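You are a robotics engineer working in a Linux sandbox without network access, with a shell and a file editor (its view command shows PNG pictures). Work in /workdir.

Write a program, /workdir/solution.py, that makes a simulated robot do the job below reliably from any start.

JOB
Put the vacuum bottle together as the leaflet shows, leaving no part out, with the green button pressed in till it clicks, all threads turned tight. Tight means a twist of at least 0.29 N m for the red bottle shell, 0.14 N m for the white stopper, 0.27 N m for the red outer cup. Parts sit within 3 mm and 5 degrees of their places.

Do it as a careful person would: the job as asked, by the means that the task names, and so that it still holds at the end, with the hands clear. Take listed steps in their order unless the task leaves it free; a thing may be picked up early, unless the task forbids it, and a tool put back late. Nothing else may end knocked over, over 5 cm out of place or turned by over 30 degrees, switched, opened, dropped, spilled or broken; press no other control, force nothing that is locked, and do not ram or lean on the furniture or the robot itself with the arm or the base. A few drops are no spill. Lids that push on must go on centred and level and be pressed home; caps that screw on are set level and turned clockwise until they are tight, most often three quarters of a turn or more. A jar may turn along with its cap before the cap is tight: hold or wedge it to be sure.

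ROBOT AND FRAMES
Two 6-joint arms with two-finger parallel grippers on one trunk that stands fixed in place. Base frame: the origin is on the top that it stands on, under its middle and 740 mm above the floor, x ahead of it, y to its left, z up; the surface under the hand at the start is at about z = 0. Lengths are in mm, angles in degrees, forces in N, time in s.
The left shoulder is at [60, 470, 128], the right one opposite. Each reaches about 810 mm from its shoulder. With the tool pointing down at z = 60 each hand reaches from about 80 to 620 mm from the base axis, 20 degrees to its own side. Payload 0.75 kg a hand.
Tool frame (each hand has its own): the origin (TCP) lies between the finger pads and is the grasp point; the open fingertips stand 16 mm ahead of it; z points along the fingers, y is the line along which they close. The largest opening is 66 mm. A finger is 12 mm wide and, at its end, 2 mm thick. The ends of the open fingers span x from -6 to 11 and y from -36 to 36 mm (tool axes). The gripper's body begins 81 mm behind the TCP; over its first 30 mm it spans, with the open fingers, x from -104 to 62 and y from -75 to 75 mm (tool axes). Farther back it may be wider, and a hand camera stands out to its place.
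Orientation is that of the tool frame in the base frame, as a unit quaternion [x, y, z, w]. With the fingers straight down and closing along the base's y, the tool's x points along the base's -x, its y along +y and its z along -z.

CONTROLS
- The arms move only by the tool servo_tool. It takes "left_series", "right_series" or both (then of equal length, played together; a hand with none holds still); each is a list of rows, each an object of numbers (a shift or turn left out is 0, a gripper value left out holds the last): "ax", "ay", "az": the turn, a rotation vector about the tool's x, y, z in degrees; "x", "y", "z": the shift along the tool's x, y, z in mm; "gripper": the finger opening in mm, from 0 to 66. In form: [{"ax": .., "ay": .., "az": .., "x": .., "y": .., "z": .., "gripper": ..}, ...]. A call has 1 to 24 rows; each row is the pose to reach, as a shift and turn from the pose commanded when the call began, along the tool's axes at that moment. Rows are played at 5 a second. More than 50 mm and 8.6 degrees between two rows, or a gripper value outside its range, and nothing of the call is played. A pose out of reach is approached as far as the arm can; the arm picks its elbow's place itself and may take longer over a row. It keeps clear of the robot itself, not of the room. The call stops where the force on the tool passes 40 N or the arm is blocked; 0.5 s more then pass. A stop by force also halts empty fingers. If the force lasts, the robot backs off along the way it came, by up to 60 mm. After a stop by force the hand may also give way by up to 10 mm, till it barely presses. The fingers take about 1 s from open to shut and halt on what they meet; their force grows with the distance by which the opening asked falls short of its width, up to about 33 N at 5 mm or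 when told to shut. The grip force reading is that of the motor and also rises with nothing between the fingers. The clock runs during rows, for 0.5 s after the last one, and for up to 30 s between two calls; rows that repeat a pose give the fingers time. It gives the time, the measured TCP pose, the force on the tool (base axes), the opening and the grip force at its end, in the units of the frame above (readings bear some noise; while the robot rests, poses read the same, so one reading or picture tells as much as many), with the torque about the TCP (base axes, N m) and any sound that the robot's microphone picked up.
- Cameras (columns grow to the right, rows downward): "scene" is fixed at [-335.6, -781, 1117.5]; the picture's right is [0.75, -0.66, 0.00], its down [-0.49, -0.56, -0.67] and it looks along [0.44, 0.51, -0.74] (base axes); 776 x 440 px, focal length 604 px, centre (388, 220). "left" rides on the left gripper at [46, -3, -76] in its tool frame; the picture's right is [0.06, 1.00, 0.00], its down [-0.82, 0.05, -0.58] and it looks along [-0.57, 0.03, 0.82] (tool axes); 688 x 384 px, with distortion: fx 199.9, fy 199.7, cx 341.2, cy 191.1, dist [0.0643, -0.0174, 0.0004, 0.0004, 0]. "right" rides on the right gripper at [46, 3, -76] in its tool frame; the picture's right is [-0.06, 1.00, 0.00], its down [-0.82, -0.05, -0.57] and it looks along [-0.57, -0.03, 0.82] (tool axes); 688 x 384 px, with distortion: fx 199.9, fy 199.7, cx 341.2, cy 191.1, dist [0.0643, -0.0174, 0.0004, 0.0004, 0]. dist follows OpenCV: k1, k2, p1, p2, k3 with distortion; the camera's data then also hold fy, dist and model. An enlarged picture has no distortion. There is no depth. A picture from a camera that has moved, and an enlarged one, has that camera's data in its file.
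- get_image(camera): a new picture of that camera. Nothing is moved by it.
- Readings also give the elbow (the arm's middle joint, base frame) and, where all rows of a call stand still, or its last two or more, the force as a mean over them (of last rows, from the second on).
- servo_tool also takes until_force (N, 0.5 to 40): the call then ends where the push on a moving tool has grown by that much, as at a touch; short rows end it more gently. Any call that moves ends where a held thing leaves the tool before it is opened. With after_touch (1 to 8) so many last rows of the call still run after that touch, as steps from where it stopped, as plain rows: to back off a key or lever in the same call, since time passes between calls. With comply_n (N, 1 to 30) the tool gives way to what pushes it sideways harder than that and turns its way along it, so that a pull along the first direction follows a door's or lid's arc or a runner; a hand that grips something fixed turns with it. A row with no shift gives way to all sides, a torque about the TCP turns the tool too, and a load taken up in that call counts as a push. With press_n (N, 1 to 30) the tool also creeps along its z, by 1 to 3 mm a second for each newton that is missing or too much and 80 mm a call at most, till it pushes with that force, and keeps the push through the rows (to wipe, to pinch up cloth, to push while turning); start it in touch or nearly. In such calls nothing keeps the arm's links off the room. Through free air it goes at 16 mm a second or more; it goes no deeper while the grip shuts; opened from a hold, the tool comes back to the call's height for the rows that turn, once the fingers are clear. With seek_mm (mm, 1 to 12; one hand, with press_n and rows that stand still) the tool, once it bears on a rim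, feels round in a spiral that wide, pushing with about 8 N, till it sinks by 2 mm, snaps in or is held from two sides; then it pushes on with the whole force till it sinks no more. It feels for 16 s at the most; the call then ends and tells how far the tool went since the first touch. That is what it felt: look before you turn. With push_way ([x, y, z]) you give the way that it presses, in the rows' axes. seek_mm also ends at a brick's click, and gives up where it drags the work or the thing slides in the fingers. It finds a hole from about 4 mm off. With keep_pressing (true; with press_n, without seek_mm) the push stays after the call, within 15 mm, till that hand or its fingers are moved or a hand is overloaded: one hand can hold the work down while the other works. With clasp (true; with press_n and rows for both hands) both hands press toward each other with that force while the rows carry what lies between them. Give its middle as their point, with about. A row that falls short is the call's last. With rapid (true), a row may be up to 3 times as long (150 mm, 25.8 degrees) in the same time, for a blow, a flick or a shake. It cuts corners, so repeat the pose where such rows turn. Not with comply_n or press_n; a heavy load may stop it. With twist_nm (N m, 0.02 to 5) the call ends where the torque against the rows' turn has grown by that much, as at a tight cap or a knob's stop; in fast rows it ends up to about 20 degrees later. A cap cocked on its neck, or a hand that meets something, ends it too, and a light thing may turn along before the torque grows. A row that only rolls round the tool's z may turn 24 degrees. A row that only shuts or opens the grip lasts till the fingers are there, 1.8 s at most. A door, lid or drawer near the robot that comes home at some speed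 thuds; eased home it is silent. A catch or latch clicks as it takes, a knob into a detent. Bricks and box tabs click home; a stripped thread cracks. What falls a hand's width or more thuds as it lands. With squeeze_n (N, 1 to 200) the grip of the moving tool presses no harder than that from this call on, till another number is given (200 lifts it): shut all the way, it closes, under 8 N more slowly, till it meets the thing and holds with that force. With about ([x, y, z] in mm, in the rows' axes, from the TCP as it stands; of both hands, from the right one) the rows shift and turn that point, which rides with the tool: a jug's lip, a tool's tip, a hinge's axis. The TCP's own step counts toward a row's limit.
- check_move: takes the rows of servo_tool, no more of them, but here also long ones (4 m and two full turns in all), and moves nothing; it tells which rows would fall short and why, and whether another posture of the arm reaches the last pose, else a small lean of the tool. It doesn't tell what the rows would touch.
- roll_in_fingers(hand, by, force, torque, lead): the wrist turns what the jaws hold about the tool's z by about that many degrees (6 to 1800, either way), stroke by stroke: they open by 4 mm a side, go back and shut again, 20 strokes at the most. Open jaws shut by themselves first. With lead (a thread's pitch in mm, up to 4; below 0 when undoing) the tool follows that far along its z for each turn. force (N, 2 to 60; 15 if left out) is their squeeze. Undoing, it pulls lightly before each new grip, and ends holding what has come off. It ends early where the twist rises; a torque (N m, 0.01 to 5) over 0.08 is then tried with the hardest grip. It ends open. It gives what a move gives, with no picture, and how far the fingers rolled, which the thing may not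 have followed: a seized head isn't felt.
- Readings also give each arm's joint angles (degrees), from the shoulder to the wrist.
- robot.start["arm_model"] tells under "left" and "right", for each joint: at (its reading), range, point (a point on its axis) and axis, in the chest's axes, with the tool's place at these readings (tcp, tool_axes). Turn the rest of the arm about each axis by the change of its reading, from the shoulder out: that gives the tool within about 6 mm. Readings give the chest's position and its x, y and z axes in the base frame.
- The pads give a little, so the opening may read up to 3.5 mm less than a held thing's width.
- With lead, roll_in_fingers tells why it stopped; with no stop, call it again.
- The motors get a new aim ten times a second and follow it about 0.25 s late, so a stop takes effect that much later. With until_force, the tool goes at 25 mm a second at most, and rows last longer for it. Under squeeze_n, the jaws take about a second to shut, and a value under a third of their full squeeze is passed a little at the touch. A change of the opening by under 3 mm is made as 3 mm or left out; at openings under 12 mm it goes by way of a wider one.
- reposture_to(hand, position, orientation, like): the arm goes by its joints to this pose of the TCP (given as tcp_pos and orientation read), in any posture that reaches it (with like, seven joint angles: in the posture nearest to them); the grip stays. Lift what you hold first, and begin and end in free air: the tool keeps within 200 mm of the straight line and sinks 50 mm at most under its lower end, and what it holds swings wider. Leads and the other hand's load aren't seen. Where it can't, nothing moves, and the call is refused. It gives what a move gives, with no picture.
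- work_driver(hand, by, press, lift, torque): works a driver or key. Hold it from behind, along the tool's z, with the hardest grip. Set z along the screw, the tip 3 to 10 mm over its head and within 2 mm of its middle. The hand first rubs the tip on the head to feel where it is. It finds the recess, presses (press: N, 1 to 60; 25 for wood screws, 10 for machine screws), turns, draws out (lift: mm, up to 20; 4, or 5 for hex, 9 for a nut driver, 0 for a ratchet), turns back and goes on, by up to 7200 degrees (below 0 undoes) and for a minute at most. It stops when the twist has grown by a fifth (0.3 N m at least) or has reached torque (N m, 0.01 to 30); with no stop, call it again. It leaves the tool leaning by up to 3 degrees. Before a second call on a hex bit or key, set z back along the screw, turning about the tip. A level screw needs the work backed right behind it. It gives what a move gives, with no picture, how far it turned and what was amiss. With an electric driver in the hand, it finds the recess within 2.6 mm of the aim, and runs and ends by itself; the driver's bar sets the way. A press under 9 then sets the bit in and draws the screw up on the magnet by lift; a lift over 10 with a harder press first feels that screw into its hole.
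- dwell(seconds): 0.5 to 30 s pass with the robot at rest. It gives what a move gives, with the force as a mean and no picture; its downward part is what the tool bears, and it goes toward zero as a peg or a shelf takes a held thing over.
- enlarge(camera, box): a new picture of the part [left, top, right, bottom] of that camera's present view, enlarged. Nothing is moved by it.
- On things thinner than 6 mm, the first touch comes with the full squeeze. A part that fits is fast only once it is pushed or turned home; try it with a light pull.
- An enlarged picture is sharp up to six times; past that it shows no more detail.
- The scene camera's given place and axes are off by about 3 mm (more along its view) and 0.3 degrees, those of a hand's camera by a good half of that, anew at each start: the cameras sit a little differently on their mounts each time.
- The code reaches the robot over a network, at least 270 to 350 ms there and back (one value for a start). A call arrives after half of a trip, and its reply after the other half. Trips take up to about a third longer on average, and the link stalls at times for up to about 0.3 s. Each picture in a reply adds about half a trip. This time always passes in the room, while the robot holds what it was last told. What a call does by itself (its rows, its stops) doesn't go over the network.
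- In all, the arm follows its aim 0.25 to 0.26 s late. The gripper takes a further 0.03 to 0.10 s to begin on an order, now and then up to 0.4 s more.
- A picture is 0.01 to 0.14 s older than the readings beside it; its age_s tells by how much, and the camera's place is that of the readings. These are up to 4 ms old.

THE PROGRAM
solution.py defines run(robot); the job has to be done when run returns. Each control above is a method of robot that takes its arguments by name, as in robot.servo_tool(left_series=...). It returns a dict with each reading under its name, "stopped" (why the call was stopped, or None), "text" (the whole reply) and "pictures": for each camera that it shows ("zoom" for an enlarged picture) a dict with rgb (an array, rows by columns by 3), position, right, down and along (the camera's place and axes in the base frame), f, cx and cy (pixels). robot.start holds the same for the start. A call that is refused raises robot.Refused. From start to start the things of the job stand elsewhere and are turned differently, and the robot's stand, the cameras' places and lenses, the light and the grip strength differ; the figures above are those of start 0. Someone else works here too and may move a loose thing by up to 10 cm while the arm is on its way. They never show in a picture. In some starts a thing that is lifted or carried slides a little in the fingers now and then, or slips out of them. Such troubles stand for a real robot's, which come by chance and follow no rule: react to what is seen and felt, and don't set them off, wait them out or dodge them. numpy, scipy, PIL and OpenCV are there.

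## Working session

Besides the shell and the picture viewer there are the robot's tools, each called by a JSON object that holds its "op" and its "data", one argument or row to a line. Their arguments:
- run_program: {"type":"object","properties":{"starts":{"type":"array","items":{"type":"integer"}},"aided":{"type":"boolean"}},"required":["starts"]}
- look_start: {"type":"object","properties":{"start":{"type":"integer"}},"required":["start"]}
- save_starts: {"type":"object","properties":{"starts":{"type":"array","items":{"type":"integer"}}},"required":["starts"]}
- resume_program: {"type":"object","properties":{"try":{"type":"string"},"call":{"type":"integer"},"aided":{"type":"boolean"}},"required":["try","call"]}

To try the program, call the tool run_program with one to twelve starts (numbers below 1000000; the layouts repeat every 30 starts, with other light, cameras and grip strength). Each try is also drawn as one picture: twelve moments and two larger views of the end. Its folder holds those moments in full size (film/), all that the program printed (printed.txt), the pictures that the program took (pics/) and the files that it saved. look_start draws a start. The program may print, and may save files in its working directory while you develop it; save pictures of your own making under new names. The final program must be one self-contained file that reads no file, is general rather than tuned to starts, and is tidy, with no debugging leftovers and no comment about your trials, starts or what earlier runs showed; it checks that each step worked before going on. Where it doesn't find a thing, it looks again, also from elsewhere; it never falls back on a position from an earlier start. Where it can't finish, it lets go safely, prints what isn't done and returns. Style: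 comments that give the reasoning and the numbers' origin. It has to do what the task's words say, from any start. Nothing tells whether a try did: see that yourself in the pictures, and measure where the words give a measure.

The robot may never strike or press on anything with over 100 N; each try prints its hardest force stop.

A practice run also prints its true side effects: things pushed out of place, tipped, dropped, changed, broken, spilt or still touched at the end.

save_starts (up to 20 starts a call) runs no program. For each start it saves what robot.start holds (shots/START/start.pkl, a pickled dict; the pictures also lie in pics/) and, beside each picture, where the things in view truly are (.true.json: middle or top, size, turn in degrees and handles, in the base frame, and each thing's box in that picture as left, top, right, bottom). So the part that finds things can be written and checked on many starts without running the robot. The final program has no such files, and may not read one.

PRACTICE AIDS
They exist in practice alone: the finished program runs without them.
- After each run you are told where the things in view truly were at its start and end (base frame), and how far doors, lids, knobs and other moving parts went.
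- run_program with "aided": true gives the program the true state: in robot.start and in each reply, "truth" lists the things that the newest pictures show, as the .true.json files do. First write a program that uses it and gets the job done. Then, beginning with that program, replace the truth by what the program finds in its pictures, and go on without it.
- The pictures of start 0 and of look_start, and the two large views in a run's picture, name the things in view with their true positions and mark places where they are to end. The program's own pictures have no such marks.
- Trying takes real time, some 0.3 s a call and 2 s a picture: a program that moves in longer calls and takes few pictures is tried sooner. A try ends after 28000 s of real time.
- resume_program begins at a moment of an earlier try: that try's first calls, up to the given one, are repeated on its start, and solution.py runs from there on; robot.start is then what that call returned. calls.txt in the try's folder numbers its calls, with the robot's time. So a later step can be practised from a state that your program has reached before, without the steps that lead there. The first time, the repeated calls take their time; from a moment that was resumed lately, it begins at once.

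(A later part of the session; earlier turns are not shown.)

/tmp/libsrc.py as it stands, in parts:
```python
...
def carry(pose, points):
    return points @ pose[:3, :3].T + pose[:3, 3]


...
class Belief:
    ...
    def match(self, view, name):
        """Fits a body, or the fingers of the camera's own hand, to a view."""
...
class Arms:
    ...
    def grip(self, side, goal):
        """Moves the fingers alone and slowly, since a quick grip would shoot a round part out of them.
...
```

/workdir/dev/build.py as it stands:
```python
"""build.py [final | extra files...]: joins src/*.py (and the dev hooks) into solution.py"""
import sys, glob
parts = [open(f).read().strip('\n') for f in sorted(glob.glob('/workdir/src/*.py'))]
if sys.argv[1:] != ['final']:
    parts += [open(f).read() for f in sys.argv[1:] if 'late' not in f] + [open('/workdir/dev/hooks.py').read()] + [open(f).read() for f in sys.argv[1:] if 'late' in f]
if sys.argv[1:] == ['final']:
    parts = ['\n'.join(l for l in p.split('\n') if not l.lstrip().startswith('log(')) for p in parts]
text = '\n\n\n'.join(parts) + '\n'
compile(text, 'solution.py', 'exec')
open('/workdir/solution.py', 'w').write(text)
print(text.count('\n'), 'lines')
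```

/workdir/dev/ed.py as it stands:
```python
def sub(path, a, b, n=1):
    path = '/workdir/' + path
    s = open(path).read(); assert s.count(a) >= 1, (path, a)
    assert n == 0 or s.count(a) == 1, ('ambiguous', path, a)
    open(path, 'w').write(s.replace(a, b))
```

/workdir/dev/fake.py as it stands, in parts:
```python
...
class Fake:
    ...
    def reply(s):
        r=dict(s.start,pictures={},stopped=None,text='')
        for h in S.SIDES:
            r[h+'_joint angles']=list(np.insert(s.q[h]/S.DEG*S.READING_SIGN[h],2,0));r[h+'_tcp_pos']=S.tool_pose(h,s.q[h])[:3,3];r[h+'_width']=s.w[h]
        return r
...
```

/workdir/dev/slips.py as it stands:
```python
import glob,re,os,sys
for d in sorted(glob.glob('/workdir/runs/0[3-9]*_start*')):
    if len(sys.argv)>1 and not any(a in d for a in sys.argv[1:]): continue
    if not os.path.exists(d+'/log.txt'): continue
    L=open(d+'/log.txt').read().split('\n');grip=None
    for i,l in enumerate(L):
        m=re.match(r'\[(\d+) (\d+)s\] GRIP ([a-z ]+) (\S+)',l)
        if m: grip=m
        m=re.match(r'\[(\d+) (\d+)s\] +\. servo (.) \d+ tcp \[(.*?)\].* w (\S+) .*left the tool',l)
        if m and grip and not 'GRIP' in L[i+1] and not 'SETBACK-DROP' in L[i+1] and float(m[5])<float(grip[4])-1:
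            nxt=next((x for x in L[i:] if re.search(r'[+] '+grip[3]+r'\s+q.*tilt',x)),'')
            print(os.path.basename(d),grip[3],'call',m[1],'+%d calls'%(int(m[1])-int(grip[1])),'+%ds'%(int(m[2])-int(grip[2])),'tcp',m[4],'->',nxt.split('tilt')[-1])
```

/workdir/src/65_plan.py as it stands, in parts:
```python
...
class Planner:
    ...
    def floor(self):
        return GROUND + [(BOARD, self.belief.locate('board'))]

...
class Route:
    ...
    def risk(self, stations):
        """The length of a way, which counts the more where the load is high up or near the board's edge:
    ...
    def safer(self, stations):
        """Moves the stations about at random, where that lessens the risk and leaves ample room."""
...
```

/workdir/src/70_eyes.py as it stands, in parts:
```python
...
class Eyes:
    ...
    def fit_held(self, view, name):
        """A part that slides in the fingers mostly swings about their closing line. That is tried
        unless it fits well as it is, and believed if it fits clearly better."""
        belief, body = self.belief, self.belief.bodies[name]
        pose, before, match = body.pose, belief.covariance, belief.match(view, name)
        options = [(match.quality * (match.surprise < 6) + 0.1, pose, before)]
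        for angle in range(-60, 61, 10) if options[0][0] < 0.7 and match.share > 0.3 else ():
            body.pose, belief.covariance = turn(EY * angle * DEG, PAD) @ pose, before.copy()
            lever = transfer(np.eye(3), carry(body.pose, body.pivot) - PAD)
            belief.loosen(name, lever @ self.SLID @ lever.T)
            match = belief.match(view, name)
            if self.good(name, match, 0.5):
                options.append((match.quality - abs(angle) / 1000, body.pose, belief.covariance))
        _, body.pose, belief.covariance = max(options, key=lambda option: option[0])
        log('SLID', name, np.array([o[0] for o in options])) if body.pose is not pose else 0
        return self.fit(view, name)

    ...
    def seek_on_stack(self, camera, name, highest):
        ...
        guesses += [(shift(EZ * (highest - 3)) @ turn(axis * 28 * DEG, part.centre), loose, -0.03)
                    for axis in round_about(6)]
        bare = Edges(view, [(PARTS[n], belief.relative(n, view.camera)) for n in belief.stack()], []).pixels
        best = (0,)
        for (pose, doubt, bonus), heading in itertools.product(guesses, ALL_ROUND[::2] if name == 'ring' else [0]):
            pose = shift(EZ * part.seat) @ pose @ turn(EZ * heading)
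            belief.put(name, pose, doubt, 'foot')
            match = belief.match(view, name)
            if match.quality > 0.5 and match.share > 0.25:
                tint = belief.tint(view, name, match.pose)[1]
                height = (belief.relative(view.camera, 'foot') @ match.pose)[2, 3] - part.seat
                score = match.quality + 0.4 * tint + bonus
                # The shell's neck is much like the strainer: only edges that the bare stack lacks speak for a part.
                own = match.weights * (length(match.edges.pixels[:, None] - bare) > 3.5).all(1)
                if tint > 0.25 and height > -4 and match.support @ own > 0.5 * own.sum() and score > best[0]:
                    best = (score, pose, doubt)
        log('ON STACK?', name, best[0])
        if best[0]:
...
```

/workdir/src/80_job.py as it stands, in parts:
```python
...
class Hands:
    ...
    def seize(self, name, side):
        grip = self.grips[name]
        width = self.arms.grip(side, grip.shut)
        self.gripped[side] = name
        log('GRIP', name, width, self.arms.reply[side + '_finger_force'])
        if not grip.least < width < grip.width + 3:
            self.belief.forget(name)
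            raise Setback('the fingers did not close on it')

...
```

```bash
cd /workdir; cat > /tmp/e4.py <<'EOF'
import sys; sys.path.insert(0,'dev')
from ed import sub
sub('src/70_eyes.py', '''            if match.quality > 0.5 and match.share > 0.25:
''', '''            if match.quality > 0.5 and match.share > 0.25 and match.surprise < 6:
''')
sub('src/70_eyes.py', '''        unless it fits well as it is, and believed if it fits clearly better."""
''', '''        where it fits poorly, and believed if it fits clearly better. The cushion, squeezed oval, only seems to."""
''')
sub('src/70_eyes.py', '''        options = [(match.quality * (match.surprise < 6) + 0.1, pose, before)]
        for angle in range(-60, 61, 10) if options[0][0] < 0.7 and match.share > 0.3 else ():
''', '''        quality = match.quality * (match.surprise < 6)
        options = [(quality + 0.17, pose, before)]
        for angle in range(-60, 61, 10) if quality < 0.6 and match.share > 0.3 and name != 'cushion' else ():
''')
EOF
python3 /tmp/e4.py; dev/S 44_78 | sed -n '/PLAN cushion/,/STEP liner/p' | cut -c1-250; dev/S 44_1005 | sed -n '/PLAN cushion/,/STEP liner/p' | cut -c1-250; grep -h "GRIP cushion" runs/0{36,42,43,44}_*/log.txt | awk '{printf "%s/%s ", $5,$6}'
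```

```text
[39 68s] PLAN cushion 1.46 right
[50 93s] . servo r 6 tcp [158. -41.1 34.3] lag [ 0.2 -0.4 -0.37 0.15 0.23 -0.12] F [0.6, -0.9, 1.9] M [0.0, -0.03, -0.01] w 53.20 0.20 stopped in row 6 (right han
[50 93s] GRIP cushion 53.20 0.20
[52 95s] HOLD cushion False 53.30 [ 1. -0.18]
[52 95s] SETBACK cushion it slipped out of the fingers
[58 113s] STEP cushion 2 
[59 113s] FOUND cushion scene camera 1.16 104.07
[62 113s] PLAN cushion 1.44 right
[76 145s] . servo r 6 tcp [160.4 -36.9 35.5] lag [-0.05 -1.04 -0.42 0.18 0.21 -0.02] F [-0.4, 1.4, 2.0] M [-0.06, -0.09, -0.08] w 49.60 18.50 stopped in row 6 (right
[77 147s] GRIP cushion 53.90 5.60
[79 149s] HOVER cushion 0.54 0.00
[82 155s] PECK cushion 12 [0. 0. 0.]
[97 176s] DOWN? cushion [ 1.46 -1.77 2.02]
[104 193s] ON SEAT? cushion 0.54 0.26 0.62
[104 193s] SEATED? cushion [0.54 0.26 0.62]
[104 193s] STEP liner 1 
[24 13s] PLAN cushion 1.08 right
[27 57s] ORIENT right True [0.54 0.75 0.84 0.53 0.84]
[35 69s] . servo r 6 tcp [134.6 113.9 31.3] lag [-0. -1.33 -0.45 0.01 -0.37 0.02] F [0.0, 0.2, 0.5] M [-0.03, 0.01, -0.03] w 53.20 0.00 stopped in row 6 (right han
[35 69s] GRIP cushion 53.20 0.00
[37 72s] HOVER cushion 0.54 0.00
[40 77s] PECK cushion 12 [0. 0. 0.]
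[41 77s] SLID cushion [0.5 0.61 0.63 0.63]
[56 102s] DOWN? cushion [3.53 0.2 4.27]
[63 116s] GO AND SEE 0.33 right
[67 126s] ON SEAT? cushion 0.84 4.33 7.45
[67 126s] STEP cushion 2 
[67 126s] ON SEAT? cushion 0.84 4.33 7.45
[72 136s] ON SEAT? cushion 0.44 4.03 7.31
[72 136s] PLAN cushion 1.38 right
[83 159s] . servo r 5 tcp [318.2 10.2 52.3] lag [-0.01 -2.08 -0.51 -0.06 -0.19 0.2 ] F [-0.1, -0.6, -1.3] M [0.01, -0.02, 0.0] w 52.40 0.20 stopped in row 5 (right h
[83 159s] GRIP cushion 52.40 0.20
[84 161s] . servo r 7 tcp [320.2 12.9 101.6] lag [ 0.03 -1.2 -1.26 0.18 0.97 -0.39] F [0.9, -0.1, -1.7] M [0.04, -0.06, -0.01] w 52.80 0.10 stopped in row 6 (right 
[84 161s] SETBACK cushion the hand was stopped
[86 162s] HOLD cushion False 52.80 [ 0.99 -0.12]
[91 176s] STEP cushion 3 
[95 176s] ON STACK? cushion 1.32
[95 176s] GO AND SEE 0.32 right
[99 188s] ON SEAT? cushion 0.35 1.01 0.13
[99 188s] ON SEAT? cushion 0.35 1.01 0.13
[99 188s] SEATED? cushion [0.35 1.01 0.13]
[99 188s] STEP liner 1 
54.80/9.70 54.00/7.70 54.60/7.80 53.40/3.90 50.90/23.50 54.90/8.50 54.90/8.50 54.70/6.50 54.60/6.40 52.90/0.40 55.00/9.00 54.90/9.90 51.40/22.40 54.40/7.70 53.10/0.00 54.60/8.80 54.20/7.70 54.90/9.20 53.90/6.50 54.80/9.40 54.80/8.70 54.30/6.20 50.40/23.20 53.50/0.80 53.00/0.20 54.10/4.30 53.30/0.00 54.40/5.60 54.80/7.40 54.80/5.00 52.60/0.00 50.30/21.00 54.40/10.20 54.40/9.80 54.70/8.20 54.10/4.90 54.20/6.00 54.20/4.10 54.60/3.60 54.80/10.10 54.50/9.60 54.80/10.10 55.00/8.60 55.00/8.60 53.20/0.10 50.40/23.10 50.40/23.80 54.40/4.60 54.20/5.00 50.00/21.90 54.40/8.00 54.80/5.30 54.50/4.70 52.80/0.40 51.00/23.40 54.30/9.50 54.80/8.40 54.10/21.60 53.20/0.00 52.40/0.20 52.50/10.70 54.50/9.00 54.80/7.40 54.30/8.00 54.90/8.80 54.20/3.70 54.10/6.20 53.20/0.20 53.90/5.60 
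```

```bash
cd /workdir; cat > /tmp/e5.py <<'EOF'
import sys; sys.path.insert(0,'dev')
from ed import sub
sub('src/80_job.py', '''        self.gripped[side] = name
''', '''        self.gripped[side] = name
        force = self.arms.reply[side + '_finger_force']
        if grip.dent and not 2 < force < 15:  # the gripper may end a step off, which a soft part shows
            width = self.arms.grip(side, width + 3.3 * np.sign(force - 8))
''')
EOF
python3 /tmp/e5.py; python3 dev/build.py
cat dev/dry.py | head -30; timeout 300 python3 dev/dry.py 44_1008:shell1 44_1009:ring1 2>&1 | tail
```

```text
2617 lines
exec(open('/workdir/dev/ck.py').read())
def dry(job,n,verbose=False):
    """plans a part all the way to its seat without moving; returns a short story"""
    b=job.belief;story=[];Dev.f=sys.stdout if verbose else open('/dev/null','w')
    home={s:job.parking[s] for s in SIDES}
    def move(side,pose,held,opening):
        q=joints_for(side,pose)
        if not any(Route(job.planner,side,q,opening).find(room) for room in (25,12)): raise Setback('no way')
        b.joints[side]=q-b.joint_error(side)
    def park():
        for s in SIDES: b.joints[s]=home[s]-b.joint_error(s);b.opening[s]=66
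    def pick(name,side,grasp,rise):
        park();g=job.grips[name];move(side,b.locate(name)@grasp@shift(-EZ*BACK_OFF),None,g.opening)
        b.joints[side]=joints_for(side,b.locate(name)@grasp)-b.joint_error(side);b.opening[side]=g.width;b.attach(name,side)
        b.joints[side]=joints_for(side,shift(EZ*rise)@b.locate(side))-b.joint_error(side)
        story.append(f'{name[:4]}:{side[0]}{angle_between(-grasp[:3,2],EZ)/DEG:.0f}')
    def set_down(name,side,place,grasp):
        move(side,shift(EZ*40)@place@grasp,name,b.opening[side])
        b.put(name,place,spread(.5,.3));story.append(f'>{angle_between(place[:3,2],EZ)/DEG:.0f}');park()
    job.pick,job.set_down,job.look_closely=pick,set_down,lambda name:None
    try:
        for _ in range(5):
            if b.holder(n): job.stop_over(n)
            job.fetch(n)
            if b.holder(n): return ' '.join(story)+' OK'
        return ' '.join(story)+' LOOP'
    except Setback as e: return ' '.join(story)+' FAIL '+str(e)
if __name__=='__main__' and sys.argv[1:]:
    for a in sys.argv[1:]:
        run,tag=a.split(':');job=load_job(run,tag);t=time.process_time()
44_1008:shell1 shel:r75 OK 1s
44_1009:ring1 ring:l30 OK 0s
```

{"op": "run_program", "data": {
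  "starts": [2010,2011,2012,2013,2014,2015,2016,2017,2018,2019,2020,2021],
  "aided": true
}}

```text
start 2010: the program ran to its end; ended at 1467 s after 859 calls; force stops 0; side effects: none; picture: runs/045_start2010/film.png
truly, at the start (base frame, mm): orange cushion middle [301.0, 72.0, 20.0], turned 68.0 degrees; bottle liner middle [442.0, -216.0, 81.0], turned 105.0 degrees; white gasket middle [197.0, -400.0, 14.0], turned -178.0 degrees; grey bumper ring middle [418.0, -330.0, 23.0], turned -90.0 degrees; yellow carrying ring middle [348.0, 329.0, 12.0], turned 74.0 degrees; tea strainer middle [452.0, -37.0, 30.0], turned -146.0 degrees; cream inner cup middle [458.0, 30.0, 30.0], turned -90.0 degrees; red bottle shell middle [427.0, 138.0, 51.0], turned 0.0 degrees; white stopper middle [231.0, 284.0, 23.0], turned 32.0 degrees; green pouring button middle [293.0, -393.0, 15.0], turned -80.0 degrees; red outer cup middle [547.0, -416.0, 41.0], turned 175.0 degrees; bottle foot middle [308.0, -40.0, 18.0], turned -90.0 degrees; bottle work board middle [363.0, -40.0, 10.0], turned -90.0 degrees; leaflet middle [658.0, -47.0, 133.0], turned -90.0 degrees
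truly, at the end (base frame, mm): orange cushion middle [305.0, -48.0, 28.0], turned 63.0 degrees; bottle liner middle [305.0, -48.0, 98.0], turned 45.0 degrees; grey bumper ring middle [305.0, -49.0, 31.0], turned -53.0 degrees; yellow carrying ring middle [299.0, -63.0, 155.0], turned -111.0 degrees; cream inner cup middle [305.0, -49.0, 198.0], turned -87.0 degrees; red bottle shell middle [305.0, -48.0, 102.0], turned 73.0 degrees; white stopper middle [305.0, -48.0, 191.0], turned 51.0 degrees; red outer cup middle [305.0, -48.0, 191.0], turned -159.0 degrees; yellow teacloth middle [307.0, -604.0, 26.0], its own corners [[311.0, -573.0, 1.0], [401.0, -646.0, 1.0], [336.0, -546.0, 1.0], [192.0, -616.0, 1.0]], 17% lying open
The bottle is put together.

start 2011: the program ran to its end; ended at 1718 s after 916 calls; force stops 0; side effects: none; picture: runs/045_start2011/film.png
truly, at the start (base frame, mm): orange cushion middle [189.0, -129.0, 20.0], turned -177.0 degrees; bottle liner middle [318.0, -160.0, 81.0], turned -90.0 degrees; white gasket middle [210.0, -365.0, 14.0], turned 17.0 degrees; grey bumper ring middle [421.0, -239.0, 23.0], turned 98.0 degrees; yellow carrying ring middle [501.0, 332.0, 12.0], turned -22.0 degrees; tea strainer middle [508.0, 15.0, 30.0], turned 80.0 degrees; cream inner cup middle [443.0, 119.0, 30.0], turned 165.0 degrees; red bottle shell middle [398.0, 210.0, 94.0], turned -90.0 degrees; white stopper middle [134.0, 305.0, 15.0], turned 93.0 degrees; green pouring button middle [277.0, -378.0, 15.0], turned -26.0 degrees; red outer cup middle [515.0, -450.0, 39.0], turned 11.0 degrees; bottle foot middle [308.0, 10.0, 18.0], turned -90.0 degrees; bottle work board middle [363.0, 10.0, 10.0], turned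 -90.0 degrees; leaflet middle [656.0, 10.0, 133.0], turned -90.0 degrees; yellow teacloth middle [307.0, -554.0, 26.0], its own corners [[310.0, -523.0, 1.0], [400.0, -596.0, 1.0], [336.0, -497.0, 1.0], [192.0, -566.0, 1.0]], 17% lying open
truly, at the end (base frame, mm): orange cushion middle [308.0, 11.0, 28.0], turned 98.0 degrees; bottle liner middle [308.0, 12.0, 98.0], turned 131.0 degrees; white gasket middle [309.0, 11.0, 156.0], turned 8.0 degrees; grey bumper ring middle [308.0, 11.0, 31.0], turned 99.0 degrees; yellow carrying ring middle [304.0, -4.0, 155.0], turned -104.0 degrees; tea strainer middle [309.0, 12.0, 176.0], turned 35.0 degrees; cream inner cup middle [308.0, 12.0, 198.0], turned 177.0 degrees; red bottle shell middle [308.0, 11.0, 102.0], turned 63.0 degrees; green pouring button middle [308.0, 11.0, 208.0], turned 158.0 degrees; red outer cup middle [308.0, 11.0, 191.0], turned 137.0 degrees; yellow teacloth middle [307.0, -554.0, 26.0], its own corners [[310.0, -523.0, 1.0], [400.0, -596.0, 1.0], [336.0, -497.0, 1.0], [192.0, -566.0, 1.0]], 17% lying open
button: the arm was stopped on its way
button: it lies otherwise than was thought
button: the arm was stopped on its way
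The bottle is put together.

start 2012: the program ran to its end; ended at 1488 s after 820 calls; force stops 0; side effects: none; picture: runs/045_start2012/film.png
truly, at the start (base frame, mm): orange cushion middle [197.0, -28.0, 20.0], turned 151.0 degrees; bottle liner middle [389.0, -218.0, 81.0], turned 34.0 degrees; white gasket middle [210.0, -384.0, 14.0], turned 144.0 degrees; grey bumper ring middle [418.0, -330.0, 23.0], turned -90.0 degrees; yellow carrying ring middle [498.0, 249.0, 12.0], turned 65.0 degrees; tea strainer middle [431.0, 110.0, 30.0], turned -169.0 degrees; cream inner cup middle [479.0, -49.0, 30.0], turned 119.0 degrees; red bottle shell middle [321.0, 160.0, 51.0], turned -140.0 degrees; white stopper middle [119.0, 291.0, 15.0], turned -171.0 degrees; green pouring button middle [275.0, -404.0, 15.0], turned -95.0 degrees; red outer cup middle [478.0, -425.0, 41.0], turned -90.0 degrees; bottle foot middle [308.0, -40.0, 18.0], turned -90.0 degrees; bottle work board middle [363.0, -40.0, 10.0], turned -90.0 degrees; leaflet middle [656.0, -40.0, 133.0], turned -90.0 degrees; yellow teacloth middle [307.0, -604.0, 26.0], its own corners [[310.0, -573.0, 1.0], [400.0, -646.0, 1.0], [336.0, -547.0, 1.0], [192.0, -616.0, 1.0]], 17% lying open
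truly, at the end (base frame, mm): orange cushion middle [305.0, -42.0, 28.0], turned 177.0 degrees; bottle liner middle [304.0, -42.0, 98.0], turned -91.0 degrees; grey bumper ring middle [304.0, -41.0, 31.0], turned -38.0 degrees; yellow carrying ring middle [300.0, -56.0, 155.0], turned -106.0 degrees; tea strainer middle [305.0, -42.0, 176.0], turned 158.0 degrees; red bottle shell middle [305.0, -42.0, 102.0], turned -43.0 degrees; red outer cup middle [305.0, -42.0, 191.0], turned -48.0 degrees; yellow teacloth middle [307.0, -604.0, 26.0], its own corners [[310.0, -573.0, 1.0], [400.0, -646.0, 1.0], [336.0, -547.0, 1.0], [192.0, -616.0, 1.0]], 17% lying open
The bottle is put together.

start 2013: the program ran to its end; ended at 1781 s after 1029 calls; force stops 0; side effects: none; picture: runs/045_start2013/film.png
truly, at the start (base frame, mm): orange cushion middle [208.0, 172.0, 20.0], turned -132.0 degrees; bottle liner middle [435.0, -149.0, 81.0], turned 131.0 degrees; white gasket middle [206.0, -398.0, 14.0], turned 68.0 degrees; grey bumper ring middle [394.0, -334.0, 23.0], turned -60.0 degrees; yellow carrying ring middle [416.0, 383.0, 12.0], turned -77.0 degrees; tea strainer middle [505.0, 209.0, 30.0], turned 8.0 degrees; cream inner cup middle [485.0, -12.0, 30.0], turned -168.0 degrees; red bottle shell middle [401.0, 176.0, 51.0], turned -145.0 degrees; white stopper middle [159.0, 286.0, 18.0], turned -76.0 degrees; green pouring button middle [296.0, -299.0, 15.0], turned 163.0 degrees; red outer cup middle [540.0, -394.0, 41.0], turned -164.0 degrees; bottle foot middle [308.0, 10.0, 18.0], turned -90.0 degrees; bottle work board middle [363.0, 10.0, 10.0], turned -90.0 degrees; leaflet middle [662.0, 49.0, 133.0], turned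 -91.0 degrees
truly, at the end (base frame, mm): orange cushion middle [309.0, 10.0, 28.0], turned 177.0 degrees; bottle liner middle [309.0, 10.0, 98.0], turned 93.0 degrees; grey bumper ring middle [310.0, 9.0, 31.0], turned -32.0 degrees; yellow carrying ring middle [312.0, -6.0, 155.0], turned -79.0 degrees; red bottle shell middle [309.0, 10.0, 102.0], turned 105.0 degrees; white stopper middle [309.0, 10.0, 191.0], turned 22.0 degrees; green pouring button middle [309.0, 10.0, 208.0], turned -176.0 degrees; red outer cup middle [309.0, 10.0, 191.0], turned -148.0 degrees; yellow teacloth middle [307.0, -554.0, 26.0], its own corners [[310.0, -523.0, 1.0], [400.0, -596.0, 1.0], [336.0, -497.0, 1.0], [192.0, -566.0, 1.0]], 17% lying open
The bottle is put together.

start 2014: the program ran to its end; ended at 1412 s after 812 calls; force stops 0; side effects: none; picture: runs/045_start2014/film.png
truly, at the start (base frame, mm): orange cushion middle [161.0, 147.0, 17.0], turned 65.0 degrees; bottle liner middle [367.0, 204.0, 81.0], turned 97.0 degrees; white gasket middle [187.0, -222.0, 14.0], turned -84.0 degrees; grey bumper ring middle [511.0, -264.0, 23.0], turned -87.0 degrees; yellow carrying ring middle [443.0, 396.0, 12.0], turned -134.0 degrees; tea strainer middle [459.0, 2.0, 30.0], turned 19.0 degrees; cream inner cup middle [369.0, -47.0, 30.0], turned -178.0 degrees; red bottle shell middle [493.0, 240.0, 51.0], turned 87.0 degrees; white stopper middle [197.0, 342.0, 23.0], turned -115.0 degrees; green pouring button middle [298.0, -325.0, 15.0], turned -90.0 degrees; red outer cup middle [533.0, -383.0, 39.0], turned -108.0 degrees; bottle foot middle [308.0, 60.0, 18.0], turned -90.0 degrees; bottle work board middle [363.0, 60.0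, 10.0], turned -90.0 degrees; leaflet middle [658.0, 94.0, 133.0], turned -90.0 degrees
truly, at the end (base frame, mm): orange cushion middle [313.0, 64.0, 28.0], turned 134.0 degrees; bottle liner middle [313.0, 63.0, 98.0], turned 67.0 degrees; grey bumper ring middle [313.0, 63.0, 31.0], turned -39.0 degrees; yellow carrying ring middle [310.0, 49.0, 155.0], turned -103.0 degrees; cream inner cup middle [313.0, 63.0, 198.0], turned 162.0 degrees; red bottle shell middle [313.0, 63.0, 102.0], turned 132.0 degrees; white stopper middle [313.0, 63.0, 192.0], turned -172.0 degrees; green pouring button middle [313.0, 63.0, 208.0], turned -36.0 degrees; red outer cup middle [313.0, 63.0, 192.0], turned -16.0 degrees; yellow teacloth middle [307.0, -504.0, 26.0], its own corners [[310.0, -473.0, 1.0], [400.0, -546.0, 1.0], [336.0, -447.0, 1.0], [192.0, -516.0, 1.0]], 17% lying open
The bottle is put together.

start 2015: the program ran to its end; ended at 1387 s after 771 calls; force stops 0; side effects: none; picture: runs/045_start2015/film.png
truly, at the start (base frame, mm): orange cushion middle [169.0, 286.0, 18.0], turned -127.0 degrees; bottle liner middle [318.0, -60.0, 81.0], turned -90.0 degrees; white gasket middle [224.0, -229.0, 14.0], turned -175.0 degrees; grey bumper ring middle [474.0, -126.0, 23.0], turned -102.0 degrees; yellow carrying ring middle [345.0, 517.0, 12.0], turned 156.0 degrees; tea strainer middle [500.0, 135.0, 30.0], turned 147.0 degrees; cream inner cup middle [512.0, 233.0, 30.0], turned 66.0 degrees; red bottle shell middle [454.0, 335.0, 51.0], turned 11.0 degrees; white stopper middle [202.0, 414.0, 23.0], turned -175.0 degrees; green pouring button middle [293.0, -216.0, 15.0], turned -132.0 degrees; red outer cup middle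 [504.0, -356.0, 38.0], turned -31.0 degrees; yellow teacloth middle [307.0, -454.0, 26.0], its own corners [[311.0, -423.0, 1.0], [401.0, -496.0, 1.0], [336.0, -396.0, 1.0], [192.0, -466.0, 1.0]], 17% lying open; bottle work board middle [363.0, 110.0, 10.0], turned -90.0 degrees; bottle foot middle [308.0, 110.0, 18.0], turned -90.0 degrees; leaflet middle [658.0, 75.0, 133.0], turned -90.0 degrees
truly, at the end (base frame, mm): bottle liner middle [314.0, 107.0, 98.0], turned -111.0 degrees; grey bumper ring middle [312.0, 107.0, 31.0], turned -72.0 degrees; yellow carrying ring middle [309.0, 92.0, 155.0], turned -104.0 degrees; tea strainer middle [314.0, 106.0, 176.0], turned 132.0 degrees; red bottle shell middle [313.0, 107.0, 102.0], turned 30.0 degrees; red outer cup middle [313.0, 107.0, 191.0], turned 117.0 degrees; yellow teacloth middle [307.0, -454.0, 26.0], its own corners [[311.0, -423.0, 1.0], [401.0, -496.0, 1.0], [336.0, -396.0, 1.0], [192.0, -466.0, 1.0]], 17% lying open; bottle foot middle [313.0, 107.0, 18.0], turned -102.0 degrees; bottle work board middle [363.0, 110.0, 10.0], turned -90.0 degrees
The bottle is put together.

start 2016: the program ran to its end; ended at 1450 s after 813 calls; force stops 0; side effects: none; picture: runs/045_start2016/film.png
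truly, at the start (base frame, mm): orange cushion middle [213.0, -162.0, 20.0], turned -42.0 degrees; bottle liner middle [389.0, -156.0, 81.0], turned -78.0 degrees; white gasket middle [166.0, -264.0, 11.0], turned 80.0 degrees; grey bumper ring middle [527.0, -288.0, 23.0], turned 144.0 degrees; yellow carrying ring middle [324.0, 398.0, 12.0], turned 13.0 degrees; tea strainer middle [324.0, 110.0, 30.0], turned -35.0 degrees; cream inner cup middle [461.0, 7.0, 30.0], turned 28.0 degrees; red bottle shell middle [428.0, 228.0, 51.0], turned 141.0 degrees; white stopper middle [227.0, 321.0, 23.0], turned -147.0 degrees; green pouring button middle [291.0, -394.0, 15.0], turned -23.0 degrees; red outer cup middle [320.0, -253.0, 41.0], turned 3.0 degrees; bottle foot middle [308.0, 10.0, 18.0], turned -90.0 degrees; bottle work board middle [363.0, 10.0, 10.0], turned -90.0 degrees; leaflet middle [656.0, 10.0, 133.0], turned -90.0 degrees
truly, at the end (base frame, mm): orange cushion middle [310.0, 9.0, 28.0], turned -86.0 degrees; bottle liner middle [311.0, 10.0, 98.0], turned 169.0 degrees; grey bumper ring middle [309.0, 11.0, 31.0], turned -153.0 degrees; yellow carrying ring middle [304.0, -4.0, 155.0], turned -113.0 degrees; tea strainer middle [311.0, 9.0, 176.0], turned -55.0 degrees; red bottle shell middle [310.0, 10.0, 102.0], turned -86.0 degrees; white stopper middle [310.0, 10.0, 191.0], turned 161.0 degrees; red outer cup middle [310.0, 10.0, 191.0], turned 34.0 degrees; yellow teacloth middle [307.0, -554.0, 26.0], its own corners [[310.0, -523.0, 1.0], [400.0, -596.0, 1.0], [336.0, -497.0, 1.0], [192.0, -566.0, 1.0]], 17% lying open
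button: the hand cannot reach that far
The bottle is put together.

start 2017: the program ran to its end; ended at 1411 s after 798 calls; force stops 0; side effects: none; picture: runs/045_start2017/film.png
truly, at the start (base frame, mm): orange cushion middle [208.0, 52.0, 20.0], turned 93.0 degrees; bottle liner middle [318.0, -110.0, 81.0], turned -90.0 degrees; white gasket middle [230.0, -268.0, 14.0], turned 5.0 degrees; grey bumper ring middle [464.0, -214.0, 23.0], turned 149.0 degrees; yellow carrying ring middle [433.0, 446.0, 12.0], turned -175.0 degrees; tea strainer middle [489.0, 149.0, 30.0], turned -81.0 degrees; cream inner cup middle [426.0, 43.0, 30.0], turned 99.0 degrees; red bottle shell middle [343.0, 223.0, 51.0], turned -5.0 degrees; white stopper middle [210.0, 342.0, 23.0], turned 178.0 degrees; green pouring button middle [309.0, -335.0, 15.0], turned 61.0 degrees; red outer cup middle [531.0, -359.0, 41.0], turned -68.0 degrees; bottle foot middle [308.0, 60.0, 18.0], turned -90.0 degrees; bottle work board middle [363.0, 60.0, 10.0], turned -90.0 degrees; leaflet middle [656.0, 60.0, 133.0], turned -90.0 degrees
truly, at the end (base frame, mm): orange cushion middle [305.0, 63.0, 28.0], turned 43.0 degrees; bottle liner middle [305.0, 63.0, 98.0], turned -111.0 degrees; white gasket middle [305.0, 62.0, 155.0], turned 30.0 degrees; grey bumper ring middle [304.0, 63.0, 31.0], turned -159.0 degrees; yellow carrying ring middle [299.0, 48.0, 155.0], turned -113.0 degrees; tea strainer middle [305.0, 62.0, 176.0], turned -115.0 degrees; cream inner cup middle [305.0, 62.0, 198.0], turned 164.0 degrees; red bottle shell middle [305.0, 63.0, 102.0], turned 175.0 degrees; white stopper middle [305.0, 63.0, 192.0], turned 97.0 degrees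; green pouring button middle [305.0, 63.0, 208.0], turned 129.0 degrees; red outer cup middle [305.0, 63.0, 191.0], turned -55.0 degrees
The bottle is put together.

start 2018: the program ran to its end; ended at 1477 s after 801 calls; force stops 0; side effects: none; picture: runs/045_start2018/film.png
truly, at the start (base frame, mm): orange cushion middle [196.0, 136.0, 20.0], turned -154.0 degrees; bottle liner middle [330.0, -141.0, 81.0], turned 7.0 degrees; white gasket middle [225.0, -344.0, 14.0], turned 158.0 degrees; grey bumper ring middle [440.0, -268.0, 23.0], turned -177.0 degrees; yellow carrying ring middle [502.0, 276.0, 12.0], turned -110.0 degrees; tea strainer middle [511.0, -49.0, 30.0], turned -69.0 degrees; cream inner cup middle [443.0, -75.0, 30.0], turned 84.0 degrees; red bottle shell middle [365.0, 155.0, 51.0], turned 129.0 degrees; white stopper middle [226.0, 225.0, 23.0], turned -153.0 degrees; green pouring button middle [303.0, -488.0, 15.0], turned -120.0 degrees; red outer cup middle [558.0, -310.0, 39.0], turned 48.0 degrees; bottle foot middle [308.0, -40.0, 18.0], turned -90.0 degrees; bottle work board middle [363.0, -40.0, 10.0], turned -90.0 degrees; leaflet middle [656.0, -40.0, 133.0], turned -90.0 degrees
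truly, at the end (base frame, mm): orange cushion middle [301.0, -37.0, 28.0], turned 76.0 degrees; bottle liner middle [301.0, -36.0, 98.0], turned 4.0 degrees; grey bumper ring middle [302.0, -37.0, 31.0], turned -123.0 degrees; yellow carrying ring middle [293.0, -50.0, 155.0], turned -121.0 degrees; tea strainer middle [302.0, -37.0, 176.0], turned -71.0 degrees; cream inner cup middle [302.0, -36.0, 198.0], turned 12.0 degrees; red bottle shell middle [301.0, -37.0, 102.0], turned 73.0 degrees; white stopper middle [301.0, -37.0, 192.0], turned -155.0 degrees; red outer cup middle [301.0, -37.0, 191.0], turned 73.0 degrees; yellow teacloth middle [307.0, -604.0, 26.0], its own corners [[310.0, -573.0, 1.0], [400.0, -646.0, 1.0], [336.0, -547.0, 1.0], [192.0, -616.0, 1.0]], 17% lying open
The bottle is put together.

start 2019: the program ran to its end; ended at 1361 s after 833 calls; force stops 0; side effects: none; picture: runs/045_start2019/film.png
truly, at the start (base frame, mm): orange cushion middle [197.0, -102.0, 20.0], turned 30.0 degrees; bottle liner middle [318.0, -210.0, 81.0], turned -90.0 degrees; white gasket middle [229.0, -410.0, 14.0], turned -56.0 degrees; grey bumper ring middle [477.0, -321.0, 23.0], turned -76.0 degrees; yellow carrying ring middle [335.0, 282.0, 12.0], turned 38.0 degrees; tea strainer middle [401.0, -32.0, 30.0], turned -70.0 degrees; cream inner cup middle [487.0, -153.0, 30.0], turned 57.0 degrees; red bottle shell middle [418.0, 125.0, 51.0], turned -99.0 degrees; white stopper middle [220.0, 262.0, 23.0], turned 96.0 degrees; green pouring button middle [294.0, -395.0, 15.0], turned 136.0 degrees; red outer cup middle [380.0, -448.0, 41.0], turned -106.0 degrees; bottle foot middle [308.0, -40.0, 18.0], turned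 -90.0 degrees; bottle work board middle [363.0, -40.0, 10.0], turned -90.0 degrees; yellow teacloth middle [307.0, -604.0, 26.0], its own corners [[311.0, -573.0, 1.0], [401.0, -646.0, 1.0], [336.0, -546.0, 1.0], [192.0, -616.0, 1.0]], 17% lying open; leaflet middle [656.0, -40.0, 133.0], turned -90.0 degrees
truly, at the end (base frame, mm): orange cushion middle [309.0, -43.0, 28.0], turned -21.0 degrees; bottle liner middle [309.0, -44.0, 98.0], turned -65.0 degrees; white gasket middle [309.0, -44.0, 155.0], turned 35.0 degrees; grey bumper ring middle [308.0, -43.0, 31.0], turned -42.0 degrees; yellow carrying ring middle [209.0, 112.0, 12.0], turned -151.0 degrees; tea strainer middle [401.0, -32.0, 30.0], turned -70.0 degrees; cream inner cup middle [487.0, -153.0, 30.0], turned 57.0 degrees; red bottle shell middle [308.0, -43.0, 102.0], turned -40.0 degrees; white stopper middle [220.0, 262.0, 23.0], turned 96.0 degrees; green pouring button middle [294.0, -395.0, 15.0], turned 136.0 degrees; red outer cup middle [380.0, -448.0, 41.0], turned -106.0 degrees; yellow teacloth middle [307.0, -604.0, 26.0], its own corners [[311.0, -573.0, 1.0], [401.0, -646.0, 1.0], [336.0, -546.0, 1.0], [192.0, -616.0, 1.0]], 17% lying open
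ring: it does not go down to its seat
ring: it does not go down to its seat
ring: it does not go down to its seat
ring: it does not go down to its seat
ring: it does not go down to its seat
ring: it does not go down to its seat
ring: it does not go down to its seat
ring: it does not go down to its seat
ring: it does not go down to its seat
ring: it does not go down to its seat
Not done: ring, strainer, stopper, button, inner cup, outer cup

start 2020: the program ran to its end; ended at 1377 s after 754 calls; force stops 0; side effects: none; picture: runs/045_start2020/film.png
truly, at the start (base frame, mm): orange cushion middle [187.0, -32.0, 20.0], turned -131.0 degrees; bottle liner middle [475.0, -84.0, 81.0], turned -31.0 degrees; white gasket middle [216.0, -468.0, 14.0], turned 30.0 degrees; grey bumper ring middle [442.0, -309.0, 23.0], turned -166.0 degrees; yellow carrying ring middle [462.0, 285.0, 12.0], turned -125.0 degrees; tea strainer middle [412.0, 9.0, 30.0], turned -66.0 degrees; cream inner cup middle [391.0, 116.0, 30.0], turned 5.0 degrees; red bottle shell middle [476.0, 160.0, 51.0], turned -109.0 degrees; white stopper middle [239.0, 261.0, 23.0], turned 8.0 degrees; green pouring button middle [290.0, -511.0, 9.0], turned -11.0 degrees; red outer cup middle [388.0, -459.0, 41.0], turned 53.0 degrees; bottle foot middle [308.0, -40.0, 18.0], turned -90.0 degrees; bottle work board middle [363.0, -40.0, 10.0], turned -90.0 degrees; leaflet middle [656.0, -40.0, 133.0], turned -90.0 degrees; yellow teacloth middle [307.0, -604.0, 26.0], its own corners [[310.0, -573.0, 1.0], [400.0, -646.0, 1.0], [336.0, -547.0, 1.0], [192.0, -616.0, 1.0]], 17% lying open
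truly, at the end (base frame, mm): bottle liner middle [307.0, -42.0, 98.0], turned -30.0 degrees; grey bumper ring middle [307.0, -42.0, 31.0], turned -104.0 degrees; yellow carrying ring middle [302.0, -56.0, 155.0], turned -109.0 degrees; tea strainer middle [308.0, -43.0, 176.0], turned -42.0 degrees; cream inner cup middle [308.0, -42.0, 198.0], turned 0.0 degrees; red bottle shell middle [308.0, -42.0, 102.0], turned -103.0 degrees; white stopper middle [308.0, -42.0, 192.0], turned 18.0 degrees; red outer cup middle [308.0, -42.0, 191.0], turned 90.0 degrees; yellow teacloth middle [307.0, -604.0, 26.0], its own corners [[310.0, -573.0, 1.0], [400.0, -646.0, 1.0], [336.0, -547.0, 1.0], [192.0, -617.0, 1.0]], 17% lying open
The bottle is put together.

start 2021: the program ran to its end; ended at 1376 s after 785 calls; force stops 0; side effects: none; picture: runs/045_start2021/film.png
truly, at the start (base frame, mm): orange cushion middle [251.0, 167.0, 20.0], turned -96.0 degrees; bottle liner middle [390.0, -116.0, 81.0], turned 105.0 degrees; white gasket middle [273.0, -261.0, 14.0], turned -15.0 degrees; grey bumper ring middle [397.0, -251.0, 23.0], turned 73.0 degrees; yellow carrying ring middle [485.0, 388.0, 12.0], turned 33.0 degrees; tea strainer middle [499.0, -113.0, 30.0], turned 104.0 degrees; cream inner cup middle [475.0, 29.0, 30.0], turned 107.0 degrees; red bottle shell middle [434.0, 194.0, 51.0], turned -21.0 degrees; white stopper middle [160.0, 328.0, 19.0], turned 60.0 degrees; green pouring button middle [276.0, -329.0, 15.0], turned -18.0 degrees; red outer cup middle [537.0, -344.0, 41.0], turned 115.0 degrees; bottle foot middle [308.0, 60.0, 18.0], turned -90.0 degrees; bottle work board middle [363.0, 60.0, 10.0], turned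 -90.0 degrees; leaflet middle [664.0, 75.0, 133.0], turned -90.0 degrees
truly, at the end (base frame, mm): orange cushion middle [310.0, 56.0, 28.0], turned -113.0 degrees; bottle liner middle [310.0, 56.0, 98.0], turned 78.0 degrees; grey bumper ring middle [310.0, 56.0, 31.0], turned 144.0 degrees; yellow carrying ring middle [306.0, 41.0, 155.0], turned -104.0 degrees; tea strainer middle [310.0, 56.0, 176.0], turned 131.0 degrees; cream inner cup middle [310.0, 55.0, 198.0], turned 84.0 degrees; red bottle shell middle [310.0, 56.0, 102.0], turned -9.0 degrees; red outer cup middle [310.0, 56.0, 191.0], turned 126.0 degrees; yellow teacloth middle [307.0, -504.0, 26.0], its own corners [[310.0, -473.0, 1.0], [400.0, -546.0, 1.0], [336.0, -447.0, 1.0], [192.0, -516.0, 1.0]], 17% lying open
The bottle is put together.
```

```bash
cd /workdir && dev/S 45_2019 | tail -120
```

```text
[143 238s] STEP gasket 1 
[146 238s] PLAN gasket 1.74 right
[154 259s] GRIP gasket 4.40 5.80
[156 261s] HOVER gasket 0.14 17.60
[159 270s] PECK gasket 21.60 [0. 0. 0.]
[168 283s] DOWN? gasket [ 0.23 17.3 0.52]
[175 296s] ON SEAT? gasket 0.60 17.13 0.48
[175 296s] PRESS gasket 0.21 ('right',) (0,)
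[181 308s] ORIENT right False [0.59 0.59 0.59 0.59 0.59]
[202 344s] SEATED? gasket [0.27 1.48 0.79]
[202 344s] STEP shell 1 
[205 344s] GO AND SEE 0.09 left
[207 351s] ORIENT left True [0.77 0.77 0.77 0.77 0.77]
[208 351s] PLAN shell 6.43 right
[221 378s] GRIP shell 48.90 28.60
[223 380s] HOVER shell 0.57 6.00
[226 391s] PECK shell 155 [0. 0. 0.]
[238 417s] PECK shell 12 [0. 0. 0.]
[253 434s] DOWN? shell [0.38 3.77 0.1 ]
[259 446s] ON SEAT? shell 0.53 4.72 0.24
[259 446s] SCREW shell right 0 0.16
[280 485s] GRIP shell 48.70 27.80
[305 537s] GRIP shell 49.10 28.10
[330 588s] GRIP shell 48.90 32.00
[343 612s] SEATED? shell [ 0.17 -3.79 0.19]
[343 612s] STEP bumper 1 
[346 612s] PLAN bumper 0.42 right
[356 636s] GRIP bumper 4.00 3.40
[358 638s] HOVER bumper 0.29 110.00
[360 644s] PECK bumper 172 [0. 0. 0.]
[385 681s] DOWN? bumper [ 1.57 111.32 1.4 ]
[390 694s] GO AND SEE 0.31 left
[394 700s] ON STACK? bumper 1.19
[394 700s] ON SEAT? bumper 0.30 -0.70 0.48
[394 700s] SEATED? bumper [ 0.3 -0.7 0.48]
[394 700s] STEP ring 1 
[399 709s] PLAN ring 3.30 left
[416 736s] GRIP ring 31.50 32.10
[418 738s] HOVER ring 0.89 2.00
[421 749s] PECK ring 37 [0. 0. 0.]
[449 790s] PECK ring 25 [0. 0. 0.]
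[475 826s] DOWN? ring [1.08 8.93 0.8 ]
[475 826s] SETBACK ring it does not go down to its seat
[477 830s] STEP ring 2 
[477 830s] HOVER ring 0.94 2.00
[479 832s] PECK ring 37 [0. 0. 0.]
[507 876s] PECK ring 25 [0. 0. 0.]
[524 900s] HOLD ring False 31.50 [0.36 0.62]
[524 900s] DOWN? ring [ 0.47 11.19 0.91]
[524 900s] SETBACK ring it does not go down to its seat
[526 905s] STEP ring 3 
[526 905s] HOVER ring 0.64 2.00
[528 906s] SLID ring [0.69 0.67 0.7 0.69]
[528 906s] PECK ring 37 [0. 0. 0.]
[555 944s] PECK ring 25 [0. 0. 0.]
[571 966s] DOWN? ring [ 0.87 16.03 0.48]
[571 966s] SETBACK ring it does not go down to its seat
[573 970s] STEP ring 4 
[573 970s] HOVER ring 0.64 2.00
[575 972s] PECK ring 37 [0. 0. 0.]
[596 1003s] PECK ring 25 [0. 0. 0.]
[612 1024s] DOWN? ring [ 0.97 12.43 0.54]
[612 1024s] SETBACK ring it does not go down to its seat
[614 1028s] STEP ring 5 
[614 1028s] HOVER ring 0.65 2.00
[616 1030s] PECK ring 37 [0. 0. 0.]
[631 1052s] PECK ring 25 [0. 0. 0.]
[654 1083s] DOWN? ring [ 0.75 11.39 1.96]
[654 1083s] SETBACK ring it does not go down to its seat
[656 1087s] STEP ring 6 
[656 1087s] HOVER ring 0.73 2.00
[658 1089s] PECK ring 37 [0. 0. 0.]
[672 1110s] PECK ring 25 [0. 0. 0.]
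[675 1112s] HOLD ring False 31.50 [0.73 0.56]
[683 1125s] ORIENT left False [0.66 0.65 0.63 0.58 0.68]
[683 1125s] HOLD ring False 31.50 [0.48 0.57]
[683 1125s] DOWN? ring [ 2.04 17.69 0.59]
[683 1125s] SETBACK ring it does not go down to its seat
[685 1129s] STEP ring 7 
[685 1129s] HOVER ring 0.74 2.00
[687 1131s] PECK ring 37 [0. 0. 0.]
[694 1140s] HOLD ring False 31.50 [0.72 0.74]
[702 1154s] PECK ring 25 [0. 0. 0.]
[727 1188s] DOWN? ring [ 1.14 15.61 1.4 ]
[727 1188s] SETBACK ring it does not go down to its seat
[729 1192s] STEP ring 8 
[729 1192s] HOVER ring 0.80 2.00
[731 1193s] PECK ring 37 [0. 0. 0.]
[738 1202s] HOLD ring False 31.50 [0.67 0.8 ]
[746 1216s] PECK ring 25 [0. 0. 0.]
[750 1220s] ORIENT left False [0.7 0.71 0.71 0.71 0.72]
[750 1220s] HOLD ring False 31.50 [0.63 0.51]
[756 1228s] ORIENT left False [0.68 0.68 0.65 0.68 0.68]
[756 1228s] HOLD ring False 31.50 [0.65 0.55]
[766 1244s] ORIENT left False [0.52 0.54 0.55 0.52 0.53]
[766 1244s] DOWN? ring [ 2.83 12.09 1.53]
[766 1244s] SETBACK ring it does not go down to its seat
[768 1249s] STEP ring 9 
[768 1249s] HOVER ring 0.88 2.00
[770 1251s] PECK ring 37 [0. 0. 0.]
[785 1273s] PECK ring 25 [0. 0. 0.]
[788 1276s] ORIENT left False [0.68 0.68 0.57 0.66 0.59]
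[788 1276s] HOLD ring False 31.50 [0.62 0.43]
[792 1284s] ORIENT left False [0.57 0.58 0.47 0.43 0.53]
[792 1284s] HOLD ring False 31.50 [0.3 0.53]
[792 1284s] DOWN? ring [ 1.99 13.84 0.65]
[792 1284s] SETBACK ring it does not go down to its seat
[793 1284s] ORIENT left False [0.63 0.63 0.68 0.69 0.59]
[794 1289s] STEP ring 10 
[794 1289s] HOVER ring 0.98 3.50
[796 1291s] PECK ring 37 [0. 0. 0.]
[802 1301s] PECK ring 25 [0. 0. 0.]
[807 1306s] ORIENT left False [0.72 0.73 0.67 0.73 0.73]
[812 1316s] ORIENT left False [0.34 0.45 0.4 0.47 0.33]
[812 1316s] HOLD ring False 31.50 [0.3 0.38]
[812 1316s] DOWN? ring [ 1.78 10.5 0.81]
[812 1316s] SETBACK ring it does not go down to its seat
[814 1321s] SET DOWN 1.66 [[ 0. 0. 1. ]
 [222.06 117.77 7.71]]
[833 1361s] END cpu 136.97
```

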